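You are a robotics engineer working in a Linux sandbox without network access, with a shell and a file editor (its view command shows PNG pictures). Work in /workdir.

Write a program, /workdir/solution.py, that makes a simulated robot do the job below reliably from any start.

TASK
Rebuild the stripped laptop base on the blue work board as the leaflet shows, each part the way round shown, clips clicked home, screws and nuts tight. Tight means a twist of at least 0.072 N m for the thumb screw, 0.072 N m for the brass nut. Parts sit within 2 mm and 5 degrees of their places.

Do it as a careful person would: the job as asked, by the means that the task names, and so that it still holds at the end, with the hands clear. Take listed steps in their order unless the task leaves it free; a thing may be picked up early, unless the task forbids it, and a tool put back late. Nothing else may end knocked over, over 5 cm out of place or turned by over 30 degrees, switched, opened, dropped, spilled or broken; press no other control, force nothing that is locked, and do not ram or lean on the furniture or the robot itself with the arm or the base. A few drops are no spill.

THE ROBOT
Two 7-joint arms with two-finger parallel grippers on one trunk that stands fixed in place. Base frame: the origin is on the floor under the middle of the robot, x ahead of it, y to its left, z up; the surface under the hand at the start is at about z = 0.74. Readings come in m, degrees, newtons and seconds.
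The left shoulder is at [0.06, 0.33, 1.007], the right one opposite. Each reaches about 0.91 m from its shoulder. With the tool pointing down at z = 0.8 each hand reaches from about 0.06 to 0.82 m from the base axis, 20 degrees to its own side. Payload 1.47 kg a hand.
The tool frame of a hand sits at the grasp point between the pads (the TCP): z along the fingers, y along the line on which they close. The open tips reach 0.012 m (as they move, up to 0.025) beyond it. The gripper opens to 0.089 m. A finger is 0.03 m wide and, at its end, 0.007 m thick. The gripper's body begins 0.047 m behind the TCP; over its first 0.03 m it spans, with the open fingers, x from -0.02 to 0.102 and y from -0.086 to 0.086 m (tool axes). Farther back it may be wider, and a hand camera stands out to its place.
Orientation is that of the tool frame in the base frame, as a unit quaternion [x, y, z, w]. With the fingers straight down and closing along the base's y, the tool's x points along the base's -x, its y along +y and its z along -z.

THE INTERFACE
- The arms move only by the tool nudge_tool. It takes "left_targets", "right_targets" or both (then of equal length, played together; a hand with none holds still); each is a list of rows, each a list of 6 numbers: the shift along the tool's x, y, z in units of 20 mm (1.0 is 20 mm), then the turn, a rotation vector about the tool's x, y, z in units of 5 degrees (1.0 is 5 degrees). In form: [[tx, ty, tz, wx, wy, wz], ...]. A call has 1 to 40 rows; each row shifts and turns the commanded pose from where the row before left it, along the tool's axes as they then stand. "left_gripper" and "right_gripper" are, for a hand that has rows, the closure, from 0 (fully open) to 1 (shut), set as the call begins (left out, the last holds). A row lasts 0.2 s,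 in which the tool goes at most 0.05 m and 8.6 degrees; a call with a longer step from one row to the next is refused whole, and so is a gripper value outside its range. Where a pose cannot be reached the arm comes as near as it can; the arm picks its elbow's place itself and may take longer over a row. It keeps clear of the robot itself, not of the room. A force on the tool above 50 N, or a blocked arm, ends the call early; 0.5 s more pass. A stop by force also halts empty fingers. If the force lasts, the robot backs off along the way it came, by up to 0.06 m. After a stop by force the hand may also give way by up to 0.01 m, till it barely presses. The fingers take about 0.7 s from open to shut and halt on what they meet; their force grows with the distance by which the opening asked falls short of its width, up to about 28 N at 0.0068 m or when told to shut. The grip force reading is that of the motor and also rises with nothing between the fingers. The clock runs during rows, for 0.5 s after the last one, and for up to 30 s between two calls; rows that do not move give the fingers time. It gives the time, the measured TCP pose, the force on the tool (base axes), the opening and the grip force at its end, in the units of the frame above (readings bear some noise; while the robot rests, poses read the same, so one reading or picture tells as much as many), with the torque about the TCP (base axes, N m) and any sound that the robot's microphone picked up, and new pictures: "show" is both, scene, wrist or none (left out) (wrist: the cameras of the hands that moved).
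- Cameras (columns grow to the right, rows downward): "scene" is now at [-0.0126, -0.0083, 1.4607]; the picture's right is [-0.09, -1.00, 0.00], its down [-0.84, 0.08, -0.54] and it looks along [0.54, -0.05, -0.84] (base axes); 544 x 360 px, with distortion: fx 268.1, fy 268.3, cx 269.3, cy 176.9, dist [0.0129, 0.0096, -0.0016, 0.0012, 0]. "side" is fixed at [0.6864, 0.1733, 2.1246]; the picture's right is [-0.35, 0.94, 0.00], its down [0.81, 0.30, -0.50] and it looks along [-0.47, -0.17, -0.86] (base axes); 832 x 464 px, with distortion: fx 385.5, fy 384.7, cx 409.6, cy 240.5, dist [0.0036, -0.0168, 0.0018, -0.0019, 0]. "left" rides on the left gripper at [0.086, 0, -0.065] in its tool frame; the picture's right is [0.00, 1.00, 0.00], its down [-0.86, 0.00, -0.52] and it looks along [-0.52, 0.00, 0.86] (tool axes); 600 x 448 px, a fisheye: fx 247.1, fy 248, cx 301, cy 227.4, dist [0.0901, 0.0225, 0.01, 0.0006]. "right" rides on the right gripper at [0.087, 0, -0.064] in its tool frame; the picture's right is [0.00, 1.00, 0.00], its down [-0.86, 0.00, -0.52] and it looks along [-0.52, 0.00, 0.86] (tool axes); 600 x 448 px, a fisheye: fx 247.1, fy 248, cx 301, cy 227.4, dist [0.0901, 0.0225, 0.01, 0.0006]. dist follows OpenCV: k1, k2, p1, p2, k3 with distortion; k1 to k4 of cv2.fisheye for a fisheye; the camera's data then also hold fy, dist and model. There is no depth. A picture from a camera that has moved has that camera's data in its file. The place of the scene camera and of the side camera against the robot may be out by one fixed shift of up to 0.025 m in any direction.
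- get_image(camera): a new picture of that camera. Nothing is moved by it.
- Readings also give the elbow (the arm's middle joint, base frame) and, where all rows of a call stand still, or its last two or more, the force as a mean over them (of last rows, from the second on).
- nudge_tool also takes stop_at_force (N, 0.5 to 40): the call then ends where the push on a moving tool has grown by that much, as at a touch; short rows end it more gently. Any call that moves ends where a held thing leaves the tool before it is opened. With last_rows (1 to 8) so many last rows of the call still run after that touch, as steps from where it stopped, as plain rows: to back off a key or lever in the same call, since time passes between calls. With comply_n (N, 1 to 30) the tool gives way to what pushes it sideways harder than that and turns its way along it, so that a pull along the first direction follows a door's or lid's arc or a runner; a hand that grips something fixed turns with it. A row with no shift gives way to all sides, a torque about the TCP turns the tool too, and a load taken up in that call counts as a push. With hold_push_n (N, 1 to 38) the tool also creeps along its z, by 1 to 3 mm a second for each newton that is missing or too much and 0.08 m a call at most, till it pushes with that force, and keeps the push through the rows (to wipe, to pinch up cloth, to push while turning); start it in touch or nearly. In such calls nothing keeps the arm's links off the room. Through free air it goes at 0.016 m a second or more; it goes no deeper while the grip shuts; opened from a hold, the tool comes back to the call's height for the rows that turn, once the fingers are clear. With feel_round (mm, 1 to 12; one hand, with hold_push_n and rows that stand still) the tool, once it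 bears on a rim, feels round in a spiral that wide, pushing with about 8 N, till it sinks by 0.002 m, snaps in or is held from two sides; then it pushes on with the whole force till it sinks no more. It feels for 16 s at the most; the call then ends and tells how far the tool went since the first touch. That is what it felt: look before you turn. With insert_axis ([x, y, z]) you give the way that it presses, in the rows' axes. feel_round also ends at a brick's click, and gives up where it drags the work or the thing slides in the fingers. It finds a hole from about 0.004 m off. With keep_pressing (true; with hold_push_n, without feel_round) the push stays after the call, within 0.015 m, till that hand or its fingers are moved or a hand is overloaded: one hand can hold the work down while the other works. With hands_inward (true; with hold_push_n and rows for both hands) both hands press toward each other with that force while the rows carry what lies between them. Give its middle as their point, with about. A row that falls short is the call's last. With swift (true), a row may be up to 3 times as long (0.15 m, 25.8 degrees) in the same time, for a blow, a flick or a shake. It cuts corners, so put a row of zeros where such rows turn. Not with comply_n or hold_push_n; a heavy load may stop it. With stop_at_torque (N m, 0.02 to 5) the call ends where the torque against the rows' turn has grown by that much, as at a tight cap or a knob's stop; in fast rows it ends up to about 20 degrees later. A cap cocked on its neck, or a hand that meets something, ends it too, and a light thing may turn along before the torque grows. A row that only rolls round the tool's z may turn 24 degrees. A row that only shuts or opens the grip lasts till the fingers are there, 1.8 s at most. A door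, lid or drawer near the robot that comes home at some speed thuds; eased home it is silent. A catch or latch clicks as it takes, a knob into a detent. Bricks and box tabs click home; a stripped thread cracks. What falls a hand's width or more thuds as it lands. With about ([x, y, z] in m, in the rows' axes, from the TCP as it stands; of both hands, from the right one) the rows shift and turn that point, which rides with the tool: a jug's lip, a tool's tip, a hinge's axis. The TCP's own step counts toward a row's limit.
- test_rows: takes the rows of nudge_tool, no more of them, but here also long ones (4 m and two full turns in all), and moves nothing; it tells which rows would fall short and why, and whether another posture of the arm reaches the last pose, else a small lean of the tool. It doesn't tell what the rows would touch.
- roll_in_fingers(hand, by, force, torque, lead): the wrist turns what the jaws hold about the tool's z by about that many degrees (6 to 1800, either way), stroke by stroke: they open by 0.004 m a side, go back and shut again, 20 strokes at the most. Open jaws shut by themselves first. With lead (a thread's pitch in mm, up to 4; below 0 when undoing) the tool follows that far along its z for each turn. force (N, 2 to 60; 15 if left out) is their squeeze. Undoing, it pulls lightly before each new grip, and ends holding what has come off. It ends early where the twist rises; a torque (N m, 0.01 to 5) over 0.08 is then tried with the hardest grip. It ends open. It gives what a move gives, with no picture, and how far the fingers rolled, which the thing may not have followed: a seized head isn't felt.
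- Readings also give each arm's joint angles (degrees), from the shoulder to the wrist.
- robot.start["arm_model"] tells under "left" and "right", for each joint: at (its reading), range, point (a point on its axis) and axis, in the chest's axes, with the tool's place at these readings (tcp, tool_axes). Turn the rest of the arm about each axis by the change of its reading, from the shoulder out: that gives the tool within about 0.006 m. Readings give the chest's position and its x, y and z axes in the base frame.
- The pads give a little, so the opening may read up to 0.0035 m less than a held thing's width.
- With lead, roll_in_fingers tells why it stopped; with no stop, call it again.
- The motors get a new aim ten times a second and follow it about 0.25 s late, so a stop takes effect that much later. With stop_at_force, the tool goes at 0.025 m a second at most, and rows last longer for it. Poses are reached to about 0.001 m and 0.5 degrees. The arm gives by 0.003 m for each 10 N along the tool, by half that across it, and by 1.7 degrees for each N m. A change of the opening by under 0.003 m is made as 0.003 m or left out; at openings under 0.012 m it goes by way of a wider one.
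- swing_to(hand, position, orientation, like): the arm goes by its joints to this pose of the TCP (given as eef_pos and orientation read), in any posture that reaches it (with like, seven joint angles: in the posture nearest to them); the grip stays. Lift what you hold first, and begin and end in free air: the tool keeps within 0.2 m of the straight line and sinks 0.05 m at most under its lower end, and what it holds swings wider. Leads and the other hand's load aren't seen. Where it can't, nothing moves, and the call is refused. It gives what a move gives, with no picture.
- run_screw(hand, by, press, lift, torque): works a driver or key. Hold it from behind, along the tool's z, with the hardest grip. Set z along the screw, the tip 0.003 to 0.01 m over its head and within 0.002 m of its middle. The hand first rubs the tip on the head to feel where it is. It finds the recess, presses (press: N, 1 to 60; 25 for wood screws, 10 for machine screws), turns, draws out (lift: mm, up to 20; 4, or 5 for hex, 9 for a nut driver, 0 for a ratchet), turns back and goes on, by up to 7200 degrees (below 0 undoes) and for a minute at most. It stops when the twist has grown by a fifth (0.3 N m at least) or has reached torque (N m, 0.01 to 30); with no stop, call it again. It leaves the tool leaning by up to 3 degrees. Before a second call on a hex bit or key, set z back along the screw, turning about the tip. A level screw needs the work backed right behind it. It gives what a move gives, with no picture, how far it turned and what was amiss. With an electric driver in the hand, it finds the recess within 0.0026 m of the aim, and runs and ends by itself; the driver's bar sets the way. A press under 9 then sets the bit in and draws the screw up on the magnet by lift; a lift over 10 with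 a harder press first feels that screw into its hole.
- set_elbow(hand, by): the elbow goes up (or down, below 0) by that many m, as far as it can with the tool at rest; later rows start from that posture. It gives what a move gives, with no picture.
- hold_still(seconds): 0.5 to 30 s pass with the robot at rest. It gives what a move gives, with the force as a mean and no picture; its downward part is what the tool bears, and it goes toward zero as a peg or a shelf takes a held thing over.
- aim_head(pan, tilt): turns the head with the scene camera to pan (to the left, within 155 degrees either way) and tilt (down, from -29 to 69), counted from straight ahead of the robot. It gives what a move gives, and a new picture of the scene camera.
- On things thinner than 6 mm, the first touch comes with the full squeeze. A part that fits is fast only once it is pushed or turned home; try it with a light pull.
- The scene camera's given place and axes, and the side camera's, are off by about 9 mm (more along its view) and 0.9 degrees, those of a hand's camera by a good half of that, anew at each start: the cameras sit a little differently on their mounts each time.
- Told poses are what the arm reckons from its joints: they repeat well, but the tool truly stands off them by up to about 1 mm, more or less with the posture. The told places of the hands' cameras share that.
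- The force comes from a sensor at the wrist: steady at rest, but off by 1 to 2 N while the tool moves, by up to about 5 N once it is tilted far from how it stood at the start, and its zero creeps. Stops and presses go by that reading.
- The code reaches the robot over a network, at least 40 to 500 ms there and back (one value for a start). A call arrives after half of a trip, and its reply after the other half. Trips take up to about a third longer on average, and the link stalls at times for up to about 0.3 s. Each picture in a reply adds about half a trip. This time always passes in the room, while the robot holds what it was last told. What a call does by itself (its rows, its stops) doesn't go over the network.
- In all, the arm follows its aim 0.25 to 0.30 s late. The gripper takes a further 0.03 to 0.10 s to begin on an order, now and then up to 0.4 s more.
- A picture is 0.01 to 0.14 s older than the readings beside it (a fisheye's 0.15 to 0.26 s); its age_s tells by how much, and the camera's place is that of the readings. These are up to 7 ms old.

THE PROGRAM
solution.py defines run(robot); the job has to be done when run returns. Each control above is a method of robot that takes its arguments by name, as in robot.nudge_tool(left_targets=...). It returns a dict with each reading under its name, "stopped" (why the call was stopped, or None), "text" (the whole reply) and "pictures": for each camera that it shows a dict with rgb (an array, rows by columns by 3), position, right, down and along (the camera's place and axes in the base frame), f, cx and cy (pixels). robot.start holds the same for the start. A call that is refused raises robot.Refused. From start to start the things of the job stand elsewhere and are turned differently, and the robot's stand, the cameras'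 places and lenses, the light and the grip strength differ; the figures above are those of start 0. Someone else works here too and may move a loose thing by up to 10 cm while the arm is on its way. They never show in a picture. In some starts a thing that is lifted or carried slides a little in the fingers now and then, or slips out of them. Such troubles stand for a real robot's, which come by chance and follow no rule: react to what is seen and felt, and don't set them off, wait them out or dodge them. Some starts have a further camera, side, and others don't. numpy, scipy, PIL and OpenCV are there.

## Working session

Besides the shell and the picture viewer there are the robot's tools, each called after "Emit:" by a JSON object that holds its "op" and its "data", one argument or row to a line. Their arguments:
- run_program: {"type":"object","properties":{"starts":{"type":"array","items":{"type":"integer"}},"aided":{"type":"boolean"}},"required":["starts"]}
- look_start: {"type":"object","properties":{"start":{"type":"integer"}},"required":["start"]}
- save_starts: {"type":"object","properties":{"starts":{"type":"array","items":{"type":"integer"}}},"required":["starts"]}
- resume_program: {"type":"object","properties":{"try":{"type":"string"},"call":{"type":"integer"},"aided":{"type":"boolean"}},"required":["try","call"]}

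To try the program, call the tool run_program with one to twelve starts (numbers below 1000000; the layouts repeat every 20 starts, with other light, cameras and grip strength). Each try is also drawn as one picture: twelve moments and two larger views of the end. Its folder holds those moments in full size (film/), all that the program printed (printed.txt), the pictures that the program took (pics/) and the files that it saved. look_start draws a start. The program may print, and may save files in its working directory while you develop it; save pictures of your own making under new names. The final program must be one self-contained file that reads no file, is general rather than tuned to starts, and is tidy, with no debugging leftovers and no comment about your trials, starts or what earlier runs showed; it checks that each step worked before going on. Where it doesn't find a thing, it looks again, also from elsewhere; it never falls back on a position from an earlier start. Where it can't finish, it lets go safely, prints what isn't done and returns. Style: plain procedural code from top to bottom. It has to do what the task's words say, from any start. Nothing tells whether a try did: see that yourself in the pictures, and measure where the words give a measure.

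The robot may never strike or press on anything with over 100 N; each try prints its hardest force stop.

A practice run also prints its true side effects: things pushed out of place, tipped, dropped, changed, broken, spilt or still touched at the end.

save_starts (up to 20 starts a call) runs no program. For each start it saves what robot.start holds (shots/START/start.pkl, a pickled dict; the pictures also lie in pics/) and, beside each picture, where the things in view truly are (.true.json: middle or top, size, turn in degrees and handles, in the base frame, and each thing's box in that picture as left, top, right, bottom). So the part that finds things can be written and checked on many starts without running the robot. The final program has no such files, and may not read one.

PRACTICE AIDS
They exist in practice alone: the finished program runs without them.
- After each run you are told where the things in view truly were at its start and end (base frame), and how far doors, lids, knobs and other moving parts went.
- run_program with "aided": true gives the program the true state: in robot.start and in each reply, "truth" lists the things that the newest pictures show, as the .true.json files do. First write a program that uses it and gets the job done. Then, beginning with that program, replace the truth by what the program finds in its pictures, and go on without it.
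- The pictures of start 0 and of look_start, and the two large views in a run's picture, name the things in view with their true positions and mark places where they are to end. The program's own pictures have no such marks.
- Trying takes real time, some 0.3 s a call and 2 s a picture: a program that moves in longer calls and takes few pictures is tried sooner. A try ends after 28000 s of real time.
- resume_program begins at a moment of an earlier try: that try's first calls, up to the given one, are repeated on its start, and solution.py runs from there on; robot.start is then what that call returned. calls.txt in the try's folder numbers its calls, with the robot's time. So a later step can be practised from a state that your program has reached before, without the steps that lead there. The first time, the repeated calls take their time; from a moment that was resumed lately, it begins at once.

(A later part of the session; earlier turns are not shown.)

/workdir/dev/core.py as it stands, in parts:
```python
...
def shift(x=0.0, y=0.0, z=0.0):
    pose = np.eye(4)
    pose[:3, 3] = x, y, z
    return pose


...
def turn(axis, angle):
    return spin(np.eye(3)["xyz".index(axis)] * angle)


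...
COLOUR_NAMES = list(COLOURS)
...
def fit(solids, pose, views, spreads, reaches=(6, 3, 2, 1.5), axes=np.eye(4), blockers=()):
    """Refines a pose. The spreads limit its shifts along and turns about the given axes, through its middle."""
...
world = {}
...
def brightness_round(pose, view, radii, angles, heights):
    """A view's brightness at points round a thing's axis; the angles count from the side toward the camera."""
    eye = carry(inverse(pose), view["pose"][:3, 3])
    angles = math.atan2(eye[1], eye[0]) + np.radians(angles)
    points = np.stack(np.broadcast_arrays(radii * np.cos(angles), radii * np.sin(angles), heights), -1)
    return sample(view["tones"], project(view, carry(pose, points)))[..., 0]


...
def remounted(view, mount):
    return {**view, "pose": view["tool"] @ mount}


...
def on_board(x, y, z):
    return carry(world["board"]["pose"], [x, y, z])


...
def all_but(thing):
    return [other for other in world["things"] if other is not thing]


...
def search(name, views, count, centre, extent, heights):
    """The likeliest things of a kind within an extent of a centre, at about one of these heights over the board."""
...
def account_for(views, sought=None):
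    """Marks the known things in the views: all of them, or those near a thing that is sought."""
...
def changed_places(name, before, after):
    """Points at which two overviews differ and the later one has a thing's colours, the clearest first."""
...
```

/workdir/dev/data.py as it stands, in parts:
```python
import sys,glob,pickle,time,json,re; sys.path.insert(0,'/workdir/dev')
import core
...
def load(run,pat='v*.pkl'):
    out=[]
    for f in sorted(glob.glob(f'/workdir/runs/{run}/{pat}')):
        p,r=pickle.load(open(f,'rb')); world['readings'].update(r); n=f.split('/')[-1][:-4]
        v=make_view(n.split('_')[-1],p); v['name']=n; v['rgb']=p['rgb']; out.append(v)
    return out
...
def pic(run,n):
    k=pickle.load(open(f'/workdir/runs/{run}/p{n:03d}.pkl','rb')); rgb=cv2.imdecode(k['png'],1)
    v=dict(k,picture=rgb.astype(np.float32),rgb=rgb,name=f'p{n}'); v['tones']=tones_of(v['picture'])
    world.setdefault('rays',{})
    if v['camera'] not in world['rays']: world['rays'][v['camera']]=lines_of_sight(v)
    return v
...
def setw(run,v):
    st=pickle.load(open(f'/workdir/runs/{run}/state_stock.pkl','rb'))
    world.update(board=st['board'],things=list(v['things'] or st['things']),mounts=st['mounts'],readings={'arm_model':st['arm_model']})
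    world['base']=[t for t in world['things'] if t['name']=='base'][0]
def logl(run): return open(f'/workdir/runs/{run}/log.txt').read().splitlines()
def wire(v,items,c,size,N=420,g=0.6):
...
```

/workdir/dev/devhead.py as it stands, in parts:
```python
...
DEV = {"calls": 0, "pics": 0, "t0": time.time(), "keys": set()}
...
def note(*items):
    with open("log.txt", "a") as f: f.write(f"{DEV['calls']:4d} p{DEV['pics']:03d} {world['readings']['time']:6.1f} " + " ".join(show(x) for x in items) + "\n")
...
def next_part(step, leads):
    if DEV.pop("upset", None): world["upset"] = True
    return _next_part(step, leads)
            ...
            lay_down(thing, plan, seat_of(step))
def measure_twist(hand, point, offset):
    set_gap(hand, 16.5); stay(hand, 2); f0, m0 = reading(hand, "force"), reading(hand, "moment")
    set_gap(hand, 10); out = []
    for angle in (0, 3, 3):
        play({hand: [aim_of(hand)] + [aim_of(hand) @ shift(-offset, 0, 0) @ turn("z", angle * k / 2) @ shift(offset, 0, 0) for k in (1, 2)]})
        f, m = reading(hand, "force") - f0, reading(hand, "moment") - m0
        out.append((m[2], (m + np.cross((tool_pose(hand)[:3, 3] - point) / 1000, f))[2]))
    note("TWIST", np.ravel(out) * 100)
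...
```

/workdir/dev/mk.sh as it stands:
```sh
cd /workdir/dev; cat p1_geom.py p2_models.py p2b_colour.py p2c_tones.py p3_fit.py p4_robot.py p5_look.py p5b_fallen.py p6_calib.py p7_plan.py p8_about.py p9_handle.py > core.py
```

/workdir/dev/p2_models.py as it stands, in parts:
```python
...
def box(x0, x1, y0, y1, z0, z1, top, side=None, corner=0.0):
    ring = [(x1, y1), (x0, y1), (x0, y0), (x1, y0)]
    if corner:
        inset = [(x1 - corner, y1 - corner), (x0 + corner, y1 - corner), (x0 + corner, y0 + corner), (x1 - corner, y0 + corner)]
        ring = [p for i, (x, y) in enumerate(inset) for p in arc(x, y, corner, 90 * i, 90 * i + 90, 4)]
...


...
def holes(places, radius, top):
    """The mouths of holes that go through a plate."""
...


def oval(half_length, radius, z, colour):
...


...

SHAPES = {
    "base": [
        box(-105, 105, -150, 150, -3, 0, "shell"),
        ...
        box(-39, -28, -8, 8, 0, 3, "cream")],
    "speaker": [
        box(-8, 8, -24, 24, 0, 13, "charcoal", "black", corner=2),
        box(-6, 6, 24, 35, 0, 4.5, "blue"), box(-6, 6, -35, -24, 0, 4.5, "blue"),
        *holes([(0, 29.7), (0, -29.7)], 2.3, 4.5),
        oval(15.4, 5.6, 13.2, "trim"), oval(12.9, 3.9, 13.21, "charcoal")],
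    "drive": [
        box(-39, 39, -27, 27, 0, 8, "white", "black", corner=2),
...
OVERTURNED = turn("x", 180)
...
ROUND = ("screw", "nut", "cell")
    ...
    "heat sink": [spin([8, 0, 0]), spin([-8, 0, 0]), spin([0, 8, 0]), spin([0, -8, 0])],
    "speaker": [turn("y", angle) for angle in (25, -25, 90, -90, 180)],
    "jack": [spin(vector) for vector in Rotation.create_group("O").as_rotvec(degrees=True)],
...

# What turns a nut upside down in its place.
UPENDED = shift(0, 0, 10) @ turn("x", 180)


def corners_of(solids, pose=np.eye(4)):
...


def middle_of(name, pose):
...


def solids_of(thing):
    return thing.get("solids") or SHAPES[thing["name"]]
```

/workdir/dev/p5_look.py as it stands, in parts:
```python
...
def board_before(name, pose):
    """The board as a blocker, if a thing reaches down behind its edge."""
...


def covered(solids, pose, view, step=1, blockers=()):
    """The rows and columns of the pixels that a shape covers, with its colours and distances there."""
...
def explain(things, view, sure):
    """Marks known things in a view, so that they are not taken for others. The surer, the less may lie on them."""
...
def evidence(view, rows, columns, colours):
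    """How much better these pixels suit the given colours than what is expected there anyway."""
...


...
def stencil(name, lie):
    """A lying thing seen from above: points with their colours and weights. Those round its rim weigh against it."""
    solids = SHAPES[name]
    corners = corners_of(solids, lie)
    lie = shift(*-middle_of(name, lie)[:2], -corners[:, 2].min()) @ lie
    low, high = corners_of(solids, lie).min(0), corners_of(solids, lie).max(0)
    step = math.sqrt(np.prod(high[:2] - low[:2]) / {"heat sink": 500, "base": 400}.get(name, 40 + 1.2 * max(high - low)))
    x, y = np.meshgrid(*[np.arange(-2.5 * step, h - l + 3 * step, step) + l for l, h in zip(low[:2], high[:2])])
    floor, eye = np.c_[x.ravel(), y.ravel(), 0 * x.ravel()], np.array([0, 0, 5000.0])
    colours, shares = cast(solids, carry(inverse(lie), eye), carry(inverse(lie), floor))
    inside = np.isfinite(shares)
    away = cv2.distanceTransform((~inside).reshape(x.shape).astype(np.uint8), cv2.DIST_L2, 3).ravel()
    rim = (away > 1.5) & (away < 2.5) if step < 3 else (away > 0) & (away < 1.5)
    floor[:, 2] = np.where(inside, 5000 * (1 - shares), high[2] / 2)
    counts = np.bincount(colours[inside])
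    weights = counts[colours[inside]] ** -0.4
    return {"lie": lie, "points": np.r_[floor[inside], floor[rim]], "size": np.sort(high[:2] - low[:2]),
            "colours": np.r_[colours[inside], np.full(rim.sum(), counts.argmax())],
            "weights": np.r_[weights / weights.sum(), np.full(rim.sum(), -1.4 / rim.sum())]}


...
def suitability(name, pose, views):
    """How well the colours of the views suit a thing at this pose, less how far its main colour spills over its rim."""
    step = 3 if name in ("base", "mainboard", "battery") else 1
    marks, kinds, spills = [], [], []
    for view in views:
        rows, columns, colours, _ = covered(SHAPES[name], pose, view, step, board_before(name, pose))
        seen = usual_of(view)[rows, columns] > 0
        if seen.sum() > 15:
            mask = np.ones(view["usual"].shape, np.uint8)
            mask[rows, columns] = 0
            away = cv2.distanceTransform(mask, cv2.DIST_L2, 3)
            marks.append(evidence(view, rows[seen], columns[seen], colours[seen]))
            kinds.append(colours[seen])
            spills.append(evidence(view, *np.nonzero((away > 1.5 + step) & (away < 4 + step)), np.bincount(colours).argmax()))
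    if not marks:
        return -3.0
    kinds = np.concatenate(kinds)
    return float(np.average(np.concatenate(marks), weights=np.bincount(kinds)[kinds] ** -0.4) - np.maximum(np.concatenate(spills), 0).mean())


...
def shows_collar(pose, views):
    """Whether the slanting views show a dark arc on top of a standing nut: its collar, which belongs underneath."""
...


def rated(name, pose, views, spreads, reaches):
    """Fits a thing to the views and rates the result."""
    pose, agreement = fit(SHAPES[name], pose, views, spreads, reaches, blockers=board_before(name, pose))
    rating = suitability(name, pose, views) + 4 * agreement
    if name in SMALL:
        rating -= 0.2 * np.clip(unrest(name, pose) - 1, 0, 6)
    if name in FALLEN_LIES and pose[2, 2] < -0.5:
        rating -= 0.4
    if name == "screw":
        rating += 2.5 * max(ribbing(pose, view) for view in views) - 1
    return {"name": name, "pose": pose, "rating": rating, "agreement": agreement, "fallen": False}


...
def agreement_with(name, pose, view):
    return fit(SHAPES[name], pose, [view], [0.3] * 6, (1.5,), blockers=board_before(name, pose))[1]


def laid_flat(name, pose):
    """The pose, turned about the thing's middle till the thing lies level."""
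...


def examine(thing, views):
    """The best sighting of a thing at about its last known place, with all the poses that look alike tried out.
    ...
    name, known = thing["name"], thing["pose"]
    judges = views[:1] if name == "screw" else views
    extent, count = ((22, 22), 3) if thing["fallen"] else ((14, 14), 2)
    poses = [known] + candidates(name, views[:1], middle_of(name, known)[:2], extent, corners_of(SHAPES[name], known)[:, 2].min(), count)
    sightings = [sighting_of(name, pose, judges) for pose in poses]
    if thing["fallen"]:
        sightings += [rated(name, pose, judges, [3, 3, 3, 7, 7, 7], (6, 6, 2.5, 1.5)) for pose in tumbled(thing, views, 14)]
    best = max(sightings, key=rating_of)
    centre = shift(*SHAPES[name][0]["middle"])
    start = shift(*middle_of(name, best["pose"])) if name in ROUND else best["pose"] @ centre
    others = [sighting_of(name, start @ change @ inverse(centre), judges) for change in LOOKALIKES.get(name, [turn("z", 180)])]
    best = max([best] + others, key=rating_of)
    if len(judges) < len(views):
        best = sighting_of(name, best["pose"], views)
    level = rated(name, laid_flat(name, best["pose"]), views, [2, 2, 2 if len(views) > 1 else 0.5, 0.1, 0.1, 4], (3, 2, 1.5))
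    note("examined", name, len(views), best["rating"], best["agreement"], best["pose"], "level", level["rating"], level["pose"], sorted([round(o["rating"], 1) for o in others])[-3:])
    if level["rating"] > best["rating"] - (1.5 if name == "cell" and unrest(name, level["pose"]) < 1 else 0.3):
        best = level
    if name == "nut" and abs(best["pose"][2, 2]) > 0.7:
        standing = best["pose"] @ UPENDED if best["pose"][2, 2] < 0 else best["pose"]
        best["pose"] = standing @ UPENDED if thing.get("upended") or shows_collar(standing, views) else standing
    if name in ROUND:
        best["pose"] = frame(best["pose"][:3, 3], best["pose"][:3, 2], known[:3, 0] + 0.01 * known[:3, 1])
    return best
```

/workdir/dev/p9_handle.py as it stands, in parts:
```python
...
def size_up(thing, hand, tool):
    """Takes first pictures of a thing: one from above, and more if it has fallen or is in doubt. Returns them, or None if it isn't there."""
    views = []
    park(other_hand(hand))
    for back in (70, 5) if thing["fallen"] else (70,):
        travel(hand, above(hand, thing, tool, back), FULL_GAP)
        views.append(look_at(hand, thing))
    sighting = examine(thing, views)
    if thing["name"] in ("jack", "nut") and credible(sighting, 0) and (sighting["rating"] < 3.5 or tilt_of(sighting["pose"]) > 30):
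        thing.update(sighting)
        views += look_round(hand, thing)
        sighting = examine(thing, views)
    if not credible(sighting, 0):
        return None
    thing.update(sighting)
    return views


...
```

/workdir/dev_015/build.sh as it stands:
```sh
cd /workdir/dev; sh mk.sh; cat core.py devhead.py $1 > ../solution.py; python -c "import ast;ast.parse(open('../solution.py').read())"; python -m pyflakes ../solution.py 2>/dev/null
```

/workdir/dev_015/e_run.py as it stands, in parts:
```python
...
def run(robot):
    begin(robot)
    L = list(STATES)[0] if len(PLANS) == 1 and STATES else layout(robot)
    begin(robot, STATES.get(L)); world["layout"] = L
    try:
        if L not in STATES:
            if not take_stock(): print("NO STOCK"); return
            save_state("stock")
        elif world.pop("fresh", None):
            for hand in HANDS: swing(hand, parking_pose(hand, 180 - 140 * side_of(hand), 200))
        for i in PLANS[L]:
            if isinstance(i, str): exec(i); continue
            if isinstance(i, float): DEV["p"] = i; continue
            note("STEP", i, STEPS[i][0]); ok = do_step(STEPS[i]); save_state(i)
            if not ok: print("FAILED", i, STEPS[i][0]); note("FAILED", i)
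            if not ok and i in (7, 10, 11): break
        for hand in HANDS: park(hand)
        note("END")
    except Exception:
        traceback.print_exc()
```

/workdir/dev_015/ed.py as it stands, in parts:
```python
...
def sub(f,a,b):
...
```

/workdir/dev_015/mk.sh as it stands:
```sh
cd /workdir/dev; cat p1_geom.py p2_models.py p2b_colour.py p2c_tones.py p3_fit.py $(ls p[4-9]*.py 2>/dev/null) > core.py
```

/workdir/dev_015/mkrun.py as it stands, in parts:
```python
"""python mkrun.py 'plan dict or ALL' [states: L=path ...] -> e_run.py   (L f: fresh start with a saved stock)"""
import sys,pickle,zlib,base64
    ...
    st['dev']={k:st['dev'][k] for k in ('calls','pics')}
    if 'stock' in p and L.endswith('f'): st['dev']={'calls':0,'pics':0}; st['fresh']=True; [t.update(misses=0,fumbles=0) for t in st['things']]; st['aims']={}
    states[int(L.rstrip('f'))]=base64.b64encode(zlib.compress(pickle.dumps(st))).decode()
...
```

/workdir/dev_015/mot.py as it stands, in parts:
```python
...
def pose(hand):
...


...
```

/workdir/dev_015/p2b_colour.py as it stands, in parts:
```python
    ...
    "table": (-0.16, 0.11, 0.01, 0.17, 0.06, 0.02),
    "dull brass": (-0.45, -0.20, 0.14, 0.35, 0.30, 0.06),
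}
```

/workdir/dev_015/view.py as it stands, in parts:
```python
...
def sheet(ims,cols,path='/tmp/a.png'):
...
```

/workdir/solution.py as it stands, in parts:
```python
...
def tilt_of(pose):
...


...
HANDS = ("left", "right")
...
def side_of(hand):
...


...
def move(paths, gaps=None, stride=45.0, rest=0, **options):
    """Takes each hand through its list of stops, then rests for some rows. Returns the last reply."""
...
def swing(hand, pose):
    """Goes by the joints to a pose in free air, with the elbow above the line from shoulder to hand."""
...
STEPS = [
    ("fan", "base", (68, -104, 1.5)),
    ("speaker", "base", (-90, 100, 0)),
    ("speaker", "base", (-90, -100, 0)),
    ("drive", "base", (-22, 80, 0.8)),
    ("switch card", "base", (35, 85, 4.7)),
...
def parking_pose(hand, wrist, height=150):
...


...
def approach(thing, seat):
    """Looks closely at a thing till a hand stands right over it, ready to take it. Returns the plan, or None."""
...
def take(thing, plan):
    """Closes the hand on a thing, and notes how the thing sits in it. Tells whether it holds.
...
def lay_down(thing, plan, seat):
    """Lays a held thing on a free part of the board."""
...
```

View /tmp/a.png

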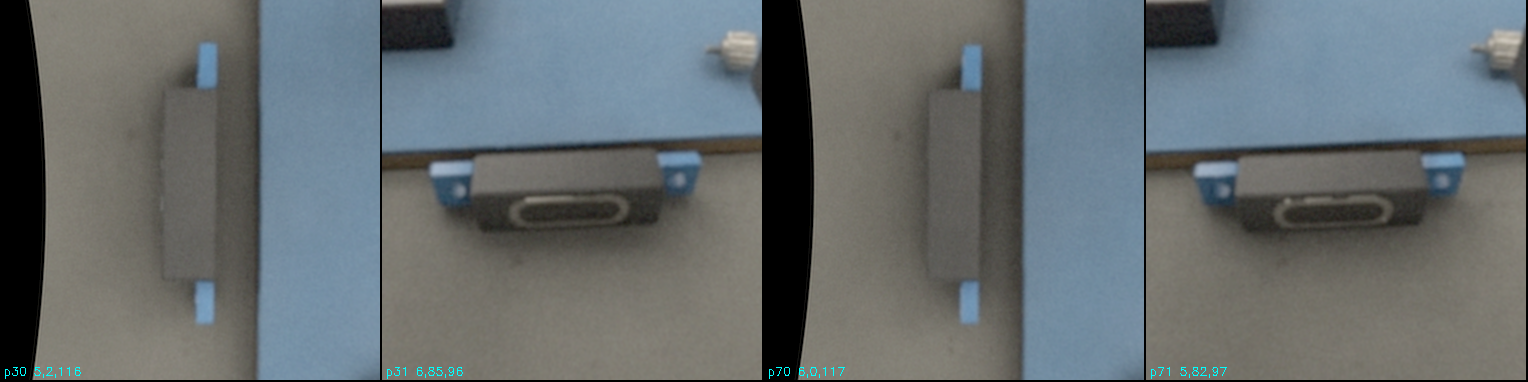

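```bash
cd /workdir/dev && cat > /tmp/e.py <<'EOF'
import sys; sys.path.insert(0,'/workdir/dev')
from ed import *
sub('p2_models.py','''SHAPES = {
    "base": [''','''def speaker(face, flank, lug_face, trim):
    return [box(-8, 8, -24, 24, 0, 13, face, flank, corner=2),
            box(-6, 6, 24, 35, 0, 4.5, lug_face, "blue"), box(-6, 6, -35, -24, 0, 4.5, lug_face, "blue"),
            *holes([(0, 29.7), (0, -29.7)], 2.3, 4.5), oval(15.4, 5.6, 13.2, trim), oval(12.9, 3.9, 13.21, face)]


SHAPES = {
    "base": [''')
sub('p2_models.py','''    "speaker": [
        box(-8, 8, -24, 24, 0, 13, "charcoal", "black", corner=2),
        box(-6, 6, 24, 35, 0, 4.5, "blue"), box(-6, 6, -35, -24, 0, 4.5, "blue"),
        *holes([(0, 29.7), (0, -29.7)], 2.3, 4.5),
        oval(15.4, 5.6, 13.2, "trim"), oval(12.9, 3.9, 13.21, "charcoal")],
''','''    "speaker": speaker("charcoal", "black", "blue", "trim"),
    "speaker on its side": speaker("shadow", "charcoal", "dark blue", "dull trim"),
''')
sub('p2_models.py','''def solids_of(thing):''','''def shape_of(name, pose):
    """A thing's shape, coloured as the light falls on it at this pose."""
    return SHAPES["speaker on its side" if name == "speaker" and abs(pose[2, 0]) > 0.8 else name]


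def solids_of(thing):''')
sub('p2b_colour.py','''    "dull brass": (-0.45, -0.20, 0.14, 0.35, 0.30, 0.06),
''','''    "dull brass": (-0.45, -0.20, 0.14, 0.35, 0.30, 0.06),
    "shadow": (-1.15, 0.14, 0.01, 0.35, 0.06, 0.025),
    "dark blue": (-0.65, 0.95, 0.05, 0.35, 0.16, 0.04),
    "dull trim": (-0.50, 0.10, 0.02, 0.28, 0.05, 0.02),
''')
sub('p5_look.py','''    solids = SHAPES[name]
    corners = corners_of(solids, lie)
    lie = shift''','''    solids = shape_of(name, lie)
    corners = corners_of(solids, lie)
    lie = shift''')
sub('p5_look.py','covered(SHAPES[name], pose, view, step, board_before(name, pose))','covered(shape_of(name, pose), pose, view, step, board_before(name, pose))')
sub('p5_look.py','pose, agreement = fit(SHAPES[name], pose, views, spreads, reaches, blockers=board_before(name, pose))','pose, agreement = fit(shape_of(name, pose), pose, views, spreads, reaches, blockers=board_before(name, pose))')
sub('p5_look.py','return fit(SHAPES[name], pose, [view], [0.3] * 6','return fit(shape_of(name, pose), pose, [view], [0.3] * 6')
EOF
python /tmp/e.py && sh mk.sh && cat > t.py <<'EOF'
from data import *
core.note=lambda *a:None
for run,ns,P in (('014_start122',(30,31),shift(633,429,748)@turn('z',-91)),('014_start122',(70,71),shift(633,429,748)@turn('z',-91)),('015_start135',(132,133,136),shift(373,289,748)@turn('z',-3))):
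  vs=[pic(run,n) for n in ns]
  setw(run,vs[0]); world.update(upset=False,failed=[])
  me=min([t for t in world['things'] if t['name']=='speaker'],key=lambda t:math.dist(t['pose'][:2,3],P[:2,3]))
  account_for(vs,me); me['fallen']=False
  for s in (90,-90):
    Q=P@turn('y',s)@shift(0,0,-6.5)
    for views in (vs[:1],vs[1:2],vs[:2]):
      r=rated('speaker',Q,views,[3,3,3,6,6,6],(6,6,2.5,1.5)); p=r['pose']
      print(s,len(views),round(r['rating'],2),round(r['agreement'],2),round(suitability('speaker',p,views),2),end=' | ')
    print()
  for k in range(1,len(vs)+1):
    b=examine(me,vs[:k]); me.update(b); print('   examine',k,round(b['rating'],2),middle_of('speaker',b['pose']),b['pose'][:3,2],round(agreement_with('speaker',b['pose'],vs[k-1]),2))
  for v in vs[:2]:
    rows,cols,colours,_=covered(shape_of('speaker',p),p,v,1,board_before('speaker',p))
    for c in np.unique(colours):
        m=colours==c; print('     ',COLOUR_NAMES[c],m.sum(),np.median(v['tones'][rows[m],cols[m]],0),evidence(v,rows[m],cols[m],colours[m]).mean().round(2),end='')
    print()
EOF
python t.py
```

```text
90 1 0.58 0.51 -1.37 | 90 1 0.7 0.29 -0.46 | 90 2 0.3 0.31 -0.94 | 
-90 1 2.34 0.7 -0.25 | -90 1 2.94 0.6 0.55 | -90 2 2.87 0.6 0.47 | 
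   examine 1 1.88 [633.4  420.79 747.76] [-0.01 -1.   -0.  ] 0.39
   examine 2 0.94 [633.13 418.88 749.84] [-0.02 -0.93  0.37] 0.29
      hole 6 [-0.5   0.8   0.01] -0.72      charcoal 3715 [-0.53  0.14  0.01] -0.5      blue 538 [0.   0.93 0.04] 1.92      dark blue 23 [-0.35  0.61 -0.01] 0.42      dull trim 3 [-0.67  0.13 -0.  ] -0.28
      hole 78 [-0.51  0.67 -0.01] -0.4      charcoal 1821 [-0.5   0.16  0.  ] 0.71      blue 254 [-0.01  0.71  0.  ] -0.34      shadow 1596 [-1.44  0.05  0.03] 2.66      dark blue 468 [-0.89  0.86  0.03] 2.0      dull trim 311 [-0.9   0.05  0.03] 2.66
90 1 0.24 0.52 -1.3 | 90 1 0.47 0.27 -0.63 | 90 2 0.23 0.32 -1.04 | 
-90 1 2.29 0.74 -0.29 | -90 1 2.83 0.58 0.5 | -90 2 2.87 0.62 0.38 | 
   examine 1 2.52 [633.07 420.56 747.01] [-0.01 -1.    0.  ] 0.41
   examine 2 1.2 [632.98 418.86 748.85] [-0.01 -0.93  0.37] 0.31
      hole 6 [-0.42  0.65 -0.02] -1.23      charcoal 3650 [-0.58  0.14  0.01] 0.06      blue 521 [-0.01  0.93  0.03] 1.99      dark blue 22 [-0.38  0.59 -0.01] 0.6      dull trim 20 [-0.81  0.11  0.01] 0.44
      hole 76 [-0.43  0.69 -0.01] -0.83      charcoal 1841 [-0.45  0.16  0.  ] 0.35      blue 276 [ 0.04  0.69 -0.  ] -0.2      shadow 1578 [-1.41  0.04  0.02] 2.64      dark blue 455 [-0.91  0.89  0.03] 2.2      dull trim 316 [-0.85  0.05  0.03] 2.79
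90 1 0.11 0.46 -1.49 | 90 1 0.97 0.3 -0.05 | 90 2 0.62 0.34 -0.67 | 
-90 1 2.17 0.65 -0.23 | -90 1 3.47 0.69 0.71 | -90 2 3.1 0.66 0.46 | 
   examine 1 1.63 [381.5  288.81 746.85] [ 1.   -0.01  0.  ] 0.39
   examine 2 3.12 [374.14 288.91 747.07] [-1.    0.05  0.  ] 0.69
   examine 3 3.16 [374.07 288.9  747.34] [-1.    0.05  0.  ] 0.65
      hole 31 [-0.65  0.69  0.01] 0.63      charcoal 3202 [-0.54  0.17  0.  ] -0.39      blue 456 [-0.    0.99  0.06] 2.43      shadow 378 [-0.76  0.12  0.01] -0.2      dark blue 166 [-0.56  0.57  0.  ] 0.73      dull trim 71 [-0.53  0.1   0.01] 0.16
      hole 90 [-0.61  0.74 -0.  ] -0.33      charcoal 1814 [-0.52  0.21  0.01] 1.21      blue 261 [-0.09  0.75  0.02] 0.11      shadow 1882 [-1.38  0.16  0.02] 2.74      dark blue 542 [-1.02  1.07  0.07] 2.21      dull trim 392 [-0.61  0.11  0.03] 2.43
```

```bash
cd /workdir/dev && cat > /tmp/e.py <<'EOF'
import sys; sys.path.insert(0,'/workdir/dev')
from ed import *
sub('p2_models.py','''    "speaker": [turn("y", angle) for angle in (25, -25, 90, -90, 180)],''','''    "speaker": [turn("y", angle) for angle in (0, 25, -25, 90, -90, 180)] + [shift(0, 0, -8.5) @ turn("y", 180)],''')
sub('p5_look.py','''    centre = shift(*SHAPES[name][0]["middle"])
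    start = shift(*middle_of(name, best["pose"])) if name in ROUND else best["pose"] @ centre
''','''    centre = shift(*SHAPES[name][0]["middle"])
    start = (laid_flat(name, best["pose"]) if name == "speaker" else best["pose"]) @ centre
    start = shift(*start[:3, 3]) if name in ROUND else start
''')
sub('p9_handle.py','''if thing["name"] in ("jack", "nut") and credible''','''if thing["name"] in ("jack", "nut", "speaker") and credible''')
EOF
python /tmp/e.py && sh mk.sh && cat > t.py <<'EOF'
from data import *
core.note=lambda *a:None
for run,ns,P in (('014_start122',(30,31),shift(633,429,748)@turn('z',-91)),('014_start122',(70,71),shift(633,429,748)@turn('z',-91)),('014_start122',(32,33),shift(633,429,748)@turn('z',-91)),('015_start135',(131,),shift(373,289,748)),('015_start135',(132,133,136),shift(373,289,748)@turn('z',-3)),('015_start135',(134,135),shift(373,289,748)@turn('z',-3)),('014_start135',(210,211),shift(373,289,748)@turn('z',-3))):
  vs=[pic(run,n) for n in ns]
  setw(run,vs[0]); world.update(upset=False,failed=[])
  me=min([t for t in world['things'] if t['name']=='speaker'],key=lambda t:math.dist(t['pose'][:2,3],P[:2,3]))
  account_for(vs,me); me['fallen']=False
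  for k in range(1,len(vs)+1):
    b=examine(me,vs[:k]); me.update(b); print(run,ns,'examine',k,round(b['rating'],2),middle_of('speaker',b['pose']),b['pose'][:3,2],round(agreement_with('speaker',b['pose'],vs[k-1]),2))
print('stock')
for run in ('014_start122','013_start102','014_start135','013_start115','014_start125','014_start120'):
    st=pickle.load(open(f'/workdir/runs/{run}/state_stock.pkl','rb'))
    vs=[pic(run,n) for n in range(1,23)]
    setw(run,vs[-1]); world.update(upset=False,failed=[],board=st['board'])
    vs=[remounted(v,st['mounts'][v['camera']]) for v in vs[:2]+vs[5:7]+vs[10:]]
    order=("mainboard", "battery", "drive", "fan", "heat sink", "foam", "memory", "port card", "switch card","processor", "radio card", "cell")
    world['things']=[st['base']]+[t for t in st['things'] if t['name'] in order]
    for v in vs:
        explain([st['base']],v,3000); explain(world['things'][1:],v,300)
    t0=time.time(); f=search('speaker',vs,2,on_board(-45,0,0),(190,510),[0])
    print(run,[(round(s['rating'],2),middle_of('speaker',s['pose']).round(),s['pose'][:3,2].round(1)) for s in f],round(time.time()-t0))
EOF
python t.py
```

```text
014_start122 (30, 31) examine 1 2.42 [633.53 429.3  747.66] [ 0.01  1.   -0.  ] 0.66
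014_start122 (30, 31) examine 2 2.88 [633.3  429.32 747.99] [ 0.01  1.   -0.  ] 0.56
014_start122 (70, 71) examine 1 2.47 [633.   420.58 747.51] [-0.01 -1.    0.  ] 0.42
014_start122 (70, 71) examine 2 2.86 [633.13 429.03 747.17] [0.01 1.   0.  ] 0.59
014_start122 (32, 33) examine 1 2.48 [633.44 429.09 747.78] [ 0.01  1.   -0.  ] 0.68
014_start122 (32, 33) examine 2 2.96 [633.34 429.06 747.65] [ 0.01  1.   -0.  ] 0.55
015_start135 (131,) examine 1 2.86 [374.44 289.08 746.69] [-1.    0.06 -0.  ] 0.74
015_start135 (132, 133, 136) examine 1 2.38 [374.19 289.01 746.65] [-1.    0.05  0.  ] 0.65
015_start135 (132, 133, 136) examine 2 3.12 [374.13 288.91 747.07] [-1.    0.05  0.  ] 0.69
015_start135 (132, 133, 136) examine 3 3.17 [374.06 288.9  747.34] [-1.    0.05  0.  ] 0.66
015_start135 (134, 135) examine 1 2.71 [374.64 288.83 746.64] [-1.    0.05 -0.  ] 0.69
015_start135 (134, 135) examine 2 3.23 [374.66 288.76 746.5 ] [-1.    0.05 -0.  ] 0.7
014_start135 (210, 211) examine 1 2.01 [381.97 284.6  747.12] [ 1.   -0.05 -0.  ] 0.33
014_start135 (210, 211) examine 2 1.96 [381.93 285.38 749.22] [ 1.   -0.05 -0.05] 0.39
stock
014_start122 [(np.float64(4.42), array([413., 365., 754.]), array([-0., -0.,  1.])), (np.float64(2.82), array([633., 421., 749.]), array([-0., -1.,  0.]))] 22
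013_start102 [(np.float64(4.54), array([412., 364., 754.]), array([-0., -0.,  1.])), (np.float64(2.96), array([633., 420., 749.]), array([-0., -1.,  0.]))] 34
014_start135 [(np.float64(5.18), array([440., 387., 754.]), array([ 0., -0.,  1.])), (np.float64(2.52), array([382., 289., 747.]), array([ 1., -0., -0.]))] 22
013_start115 [(np.float64(4.83), array([440., 387., 754.]), array([ 0., -0.,  1.])), (np.float64(2.4), array([382., 290., 748.]), array([ 1., -0.,  0.]))] 22
014_start125 [(np.float64(4.84), array([574., 467., 755.]), array([0., 0., 1.])), (np.float64(4.73), array([501., 511., 754.]), array([-0. ,  0.3,  0.9]))] 24
014_start120 [(np.float64(4.57), array([452., 357., 754.]), array([0., 0., 1.])), (np.float64(4.32), array([382., 252., 755.]), array([-0.,  0.,  1.]))] 24
```

```bash
cd /workdir/dev && cat > t.py <<'EOF'
from data import *
core.note=lambda *a:None
run='014_start135'; vs=[pic(run,n) for n in (210,211)]
for v in vs: print([ (t['centre'],t['yaw'],t['tilt']) for t in (v['truth']['things'] if isinstance(v['truth'],dict) else v['truth'] or []) if 'speaker' in t['name']])
setw(run,vs[0]); world.update(upset=False,failed=[])
me=min([t for t in world['things'] if t['name']=='speaker'],key=lambda t:math.dist(t['pose'][:2,3],(373,289)))
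print(me['pose'][:3,3],[(t['name'],t['pose'][:3,3].round()) for t in all_but(me) if math.dist(t['pose'][:2,3],(373,289))<60])
account_for(vs,me); me['fallen']=False
b=examine(me,vs); me.update(b); b=examine(me,vs)
Q=shift(373,289,748)@turn('z',-3)@turn('y',-90)@shift(0,0,-6.5)
r=rated('speaker',Q,vs,[3,3,3,6,6,6],(6,6,2.5,1.5)); print(r['rating'],r['agreement'],middle_of('speaker',r['pose']), b['rating'])
V.sheet([wire(v,[(SHAPES['speaker'],b['pose'],(255,0,255))],(373,289,746),100,380) for v in vs],2)
EOF
python t.py
```

```text
[([0.44, 0.387, 0.754], 1.0, 0), ([0.373, 0.289, 0.748], 87.0, 90)]
[([0.44, 0.387, 0.754], 1.0, 0), ([0.373, 0.289, 0.748], 87.0, 90)]
[382.27 288.05 749.2 ] []
2.6448290621341592 0.6875604674246403 [373.81 289.34 747.24] 2.7006294631424135
```

View /tmp/a.png

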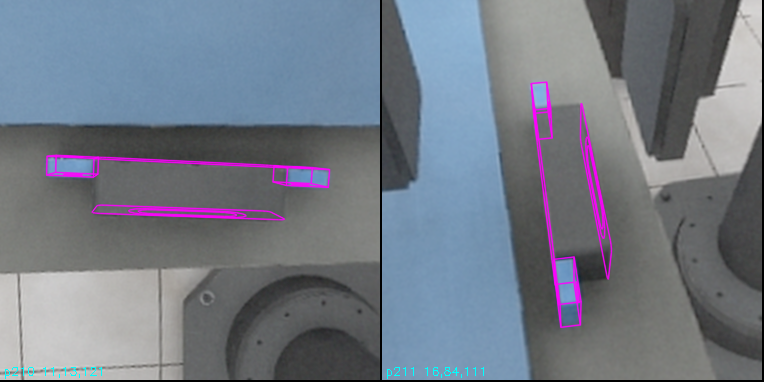

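```bash
cd /workdir/dev && grep -H -E "SHOW|FLIP" ../runs/01[45]*/log.txt | sed -E 's/ +/ /g'; grep -H -E "examined cell" ../runs/01[345]*/log.txt | sed -E 's/ +/ /g; s/\.\.\/runs\///; s/\/log.txt//' | cut -c1-60 | awk '{print $1,$3,$7,$8}' | tr '\n' ';' | cut -c1-1500
```

```text
../runs/015_start124/log.txt: 21 p007 34.7 FLIP processor
../runs/015_start136/log.txt: 21 p007 41.9 FLIP radio card
../runs/015_start136/log.txt: 111 p028 212.7 FLIP memory
014_start125: p113 1 6.75;014_start125: p114 2 5.60;014_start125: p116 1 5.79;014_start125: p117 2 5.17;014_start125: p118 3 4.99;014_start125: p120 1 6.60;014_start125: p121 2 4.99;014_start128: p058 1 6.68;014_start128: p059 2 5.66;014_start128: p065 1 6.64;014_start128: p066 2 4.84;014_start134: p195 1 6.60;014_start134: p196 2 5.07;014_start134: p197 3 5.25;014_start134: p199 1 3.80;014_start134: p200 2 5.39;014_start134: p201 3 5.02;014_start134: p202 1 6.22;014_start134: p203 2 4.81;014_start134: p204 1 6.19;014_start134: p205 2 5.06;014_start134: p206 1 6.11;014_start134: p207 2 4.67;014_start134: p208 3 4.73;014_start134: p209 1 6.23;014_start134: p210 2 4.43;014_start134: p211 3 4.38;014_start134: p212 1 5.69;014_start134: p213 2 4.39;014_start134: p214 3 4.38;014_start134: p215 4 4.23;014_start134: p224 1 1.45;014_start134: p237 1 -0.69;014_start134: p238 1 0.79;014_start134: p239 2 -0.57;014_start134: p240 1 0.39;014_start134: p253 1 2.10;014_start134: p254 2 1.84;014_start134: p255 3 1.59;014_start134: p256 1 2.25;014_start134: p257 2 1.34;014_start134: p258 1 -0.42;015_start122: p051 1 6.79;015_start122: p052 2 5.86;015_start129: p085 1 6.64;015_start129: p086 2 5.05;015_start129: p088 1 2.81;015_start129: p089 2 5.24;015_start129: p090 3 5.10;015_start129: p091 1 6.65;015_start129: p092 2 5.34;015_start129: p093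 1 6.60;015_start129: p094 2 5.17;015_start129: p095 1 6.81;015_start129: p096 2 5.55;015_start129: p097 1 6.64;015_start129: p098 2 4.72;015_start129: p
```

```bash
cd /workdir/dev && cat > t.py <<'EOF'
from data import *
core.note=lambda *a:None
ims=[]
for run,ns in (('014_start125',(113,114)),('014_start134',(195,196,212,213)),('015_start129',(85,86,97,98))):
  for n in ns:
    v=pic(run,n); T=[t for t in (v['truth']['things'] if isinstance(v['truth'],dict) else v['truth'] or []) if 'cell' in t['name']]
    if not T: continue
    setw(run,v); world.update(upset=False); c=np.array(T[0]['centre'])*1000
    r=rated('cell',shift(*c-[0,0,1.6]),[v],[2,2,.5,5,5,1],(6,3,2,1.5)); p=r['pose']
    g=brightness_round(p,v,np.array([0,1,2,3,4,5,6,7,8.])[:,None],np.arange(0,360,5),3.2)
    print(run,n,T[0]['tilt'],(g.min(1)-np.median(g)).round(2))
    ims.append(wire(v,[],c,30,200))
V.sheet(ims,5)
EOF
python t.py
```

```text
Traceback (most recent call last):
  File "/workdir/dev/t.py", line 13, in <module>
    V.sheet(ims,5)
    ~~~~~~~^^^^^^^
  File "/workdir/dev/view.py", line 26, in sheet
    h=max(i.shape[0] for i in ims);w=max(i.shape[1] for i in ims)
ValueError: max() iterable argument is empty
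```

View /tmp/a.png

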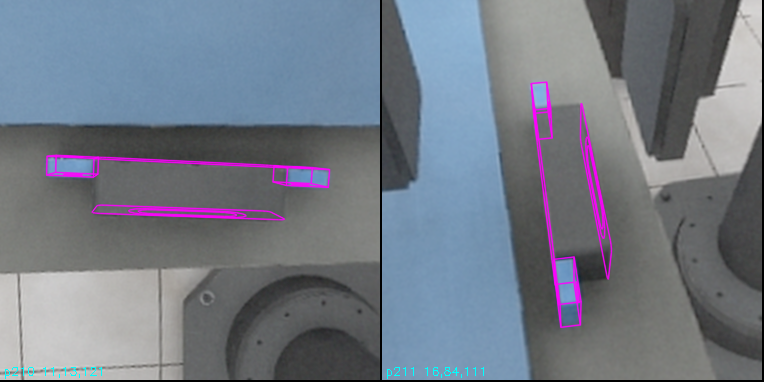

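```bash
cd /workdir/dev && cat > t.py <<'EOF'
from data import *
core.note=lambda *a:None
ims=[]
for run,ns in (('014_start125',(113,114)),('014_start134',(195,196,212,213)),('015_start129',(85,86,97,98))):
  for n in ns:
    v=pic(run,n); setw(run,v); world.update(upset=False)
    t=[t for t in world['things'] if t['name']=='cell'][0]; t['fallen']=False
    account_for([v],t); p=examine(t,[v])['pose']; c=middle_of('cell',p)
    g=brightness_round(p,v,np.array([0,1,2,3,4,5,6,7,8.])[:,None],np.arange(0,360,5),3.2)
    print(run,n,(g.min(1)-np.median(g)).round(2))
    ims.append(wire(v,[],c,30,200))
V.sheet(ims,5)
EOF
python t.py
```

```text
014_start125 113 [-0.63 -0.67 -0.71 -0.73 -0.03 -0.03 -0.03 -0.05 -0.06]
014_start125 114 [-0.74 -0.76 -0.71 -0.81 -0.1  -0.01 -0.01 -0.03 -0.03]
014_start134 195 [-0.7  -0.73 -0.75 -0.76 -0.07 -0.02 -0.02 -0.03 -0.04]
014_start134 196 [-0.62 -0.58 -0.6  -0.51 -0.13 -0.01 -0.01 -0.   -0.  ]
014_start134 212 [-0.6  -0.63 -0.63 -0.65 -0.02 -0.   -0.01 -0.01 -0.02]
014_start134 213 [-0.4  -0.51 -0.51 -0.44 -0.36 -0.09 -0.02 -0.02 -0.02]
015_start129 85 [-0.6  -0.59 -0.61 -0.62 -0.03 -0.04 -0.04 -0.05 -0.04]
015_start129 86 [-0.81 -0.61 -0.69 -0.62 -0.08 -0.   -0.02 -0.02 -0.05]
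015_start129 97 [-0.7  -0.71 -0.78 -0.78 -0.02 -0.01 -0.02 -0.02 -0.04]
015_start129 98 [-0.58 -0.6  -0.64 -0.57 -0.19 -0.   -0.05 -0.04 -0.05]
```

View /tmp/a.png

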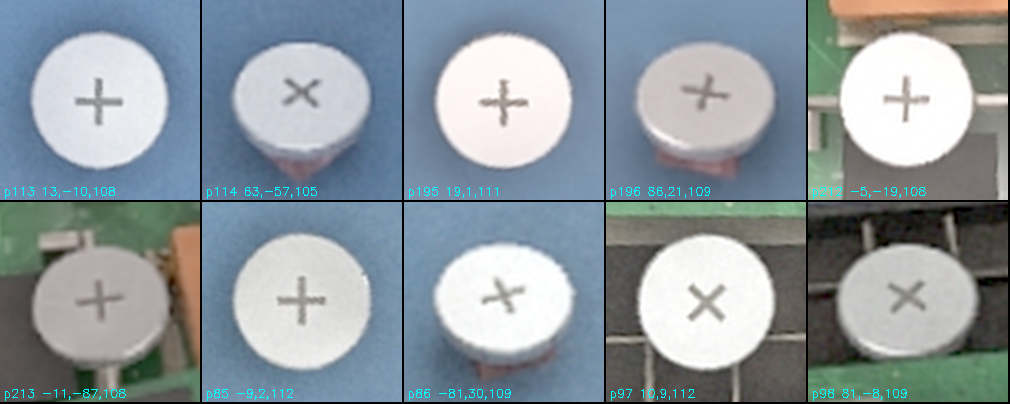

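```bash
cd /workdir/dev && cat > /tmp/e.py <<'EOF'
import sys; sys.path.insert(0,'/workdir/dev')
from ed import *
sub('p2_models.py','''# What turns a nut upside down in its place.
UPENDED = shift(0, 0, 10) @ turn("x", 180)
''','''# What turns a nut or a cell upside down in its place.
UPENDED = {"nut": shift(0, 0, 10) @ OVERTURNED, "cell": shift(0, 0, 3.2) @ OVERTURNED}
''')
sub('p5_look.py','''def rated(name''','''def shows_plus(pose, views):
    """Whether a view shows the plus sign on the upper face of a cell."""
    greys = [brightness_round(pose, view, np.arange(7)[:, None], np.arange(0, 360, 5), 3.2) for view in views]
    return any(np.median(grey) - grey[:4].min() > 0.2 for grey in greys)


def rated(name''')
sub('p5_look.py','''    if name == "nut" and abs(best["pose"][2, 2]) > 0.7:
        standing = best["pose"] @ UPENDED if best["pose"][2, 2] < 0 else best["pose"]
        best["pose"] = standing @ UPENDED if thing.get("upended") or shows_collar(standing, views) else standing
''','''    if name in UPENDED and abs(best["pose"][2, 2]) > 0.7:
        standing = best["pose"] @ UPENDED[name] if best["pose"][2, 2] < 0 else best["pose"]
        upended = not shows_plus(standing, views) if name == "cell" else thing.get("upended") or shows_collar(standing, views)
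        best["pose"] = standing @ UPENDED[name] if upended else standing
''')
sub('mkrun.py','t.update(misses=0,fumbles=0)','t.update(misses=0,fumbles=0,fallen=False)')
sub('mkrun.py','''for hand in HANDS: swing(hand, parking_pose(hand, 180 - 140 * side_of(hand), 200))''','''for hand in HANDS:
                pose = parking_pose(hand, 180 - 140 * side_of(hand), 200)
                if not swing(hand, pose): move({{hand: [pose]}})''')
sub('devhead.py','def measure_twist(','''def pinch_trials(i, variants):
    step = STEPS[i]; seat = world["base"]["pose"]; world.update(upset=False, failed=[])
    thing = next_part(step, iter(()))
    for preload, squeezes in variants:
        DEV.update(preload=preload, squeezes=squeezes); world["failed"] = []; thing.update(fumbles=0, misses=0)
        plan = approach(thing, seat)
        if plan is None: note("TRIAL lost"); return
        ok = take(thing, plan)
        if ok: lay_down(thing, plan, seat)
        kept = ok and not thing.pop("lost", False)
        note("TRIAL", step[0], preload, squeezes, "grounded", plan["grounded"], "took", ok, "kept", kept)
        thing["fallen"] = not kept
    DEV.pop("preload"); DEV.pop("squeezes")
def measure_twist(''')
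EOF
python /tmp/e.py && sh mk.sh && cat > t.py <<'EOF'
from data import *
core.note=lambda *a:print(*a)
run='015_start129'; a,b=pic(run,6),pic(run,7); setw(run,pic(run,85)); t0=time.time()
print(list(changed_places('cell',a,a)),list(changed_places('screw',a,b)),time.time()-t0)
core.note=lambda *a:None
for run,ns in (('014_start134',(212,213)),('015_start129',(85,86))):
    vs=[pic(run,n) for n in ns]; setw(run,vs[0]); world.update(upset=True)
    t=[t for t in world['things'] if t['name']=='cell'][0]; t['fallen']=True; account_for(vs,t)
    b=examine(t,vs); print(b['rating'],tilt_of(b['pose']))
EOF
python t.py
V='[(1.5,(2,8))]+[(0,(8,)),(1.5,(2,8)),(3,(2,8)),(1.5,(8,)),(0,(2,8)),(5,(2,8))]'
python mkrun.py "{0:[7,\"DEV['edge']=5\",8], 3:[7,9], 5:[\"pinch_trials(10,$V*4)\"], 16:[\"pinch_trials(17,$V*2)\",\"pinch_trials(16,$V*2)\"], 2:[1,2,1.0,0,3,4,5,6], 15:[1,2,7,1.0,10,11,16,17], 4:[1.0,6,5,4,3,1,2,0], 8:[6,7,2.0,10,11,14,16], 13:[7,1.0,14,15,16,17,10,11,18], 14:[7,\"DEV['loose']=1\",1.0,8,10,11,12], 12:[7,\"DEV['loose']=1\",10,11,12,13,1.0,16,17], 9:[6,7,\"DEV['loose']=1\",8,10,11,12,13]}" 3000 $(for L in 0 3 5 16 4 8 13 14 12 9; do echo ${L}f=014_start$((120+L))/state_stock.pkl; done) && sh build.sh e_run.py && python lint.py ../solution.py
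```

```text
change [ 320.13 -360.35  741.66] 0.0
change [ 320.13 -360.35  741.66] 0.0
change [ 320.13 -360.35  741.66] 0.0
change [ 688.84 -290.16  741.66] 0.8225516355613501
change [ 585.11 -313.96  749.22] 0.8143328158631428
change [ 688.83 -270.16  741.66] 0.8070064627731286
[] [array([ 688.84, -290.16,  741.66]), array([ 585.11, -313.96,  749.22]), array([ 688.83, -270.16,  741.66])] 0.5313799381256104
3.8842878809507395 0.0052424844358410164
5.687689109340502 0.0012961006656928525
```

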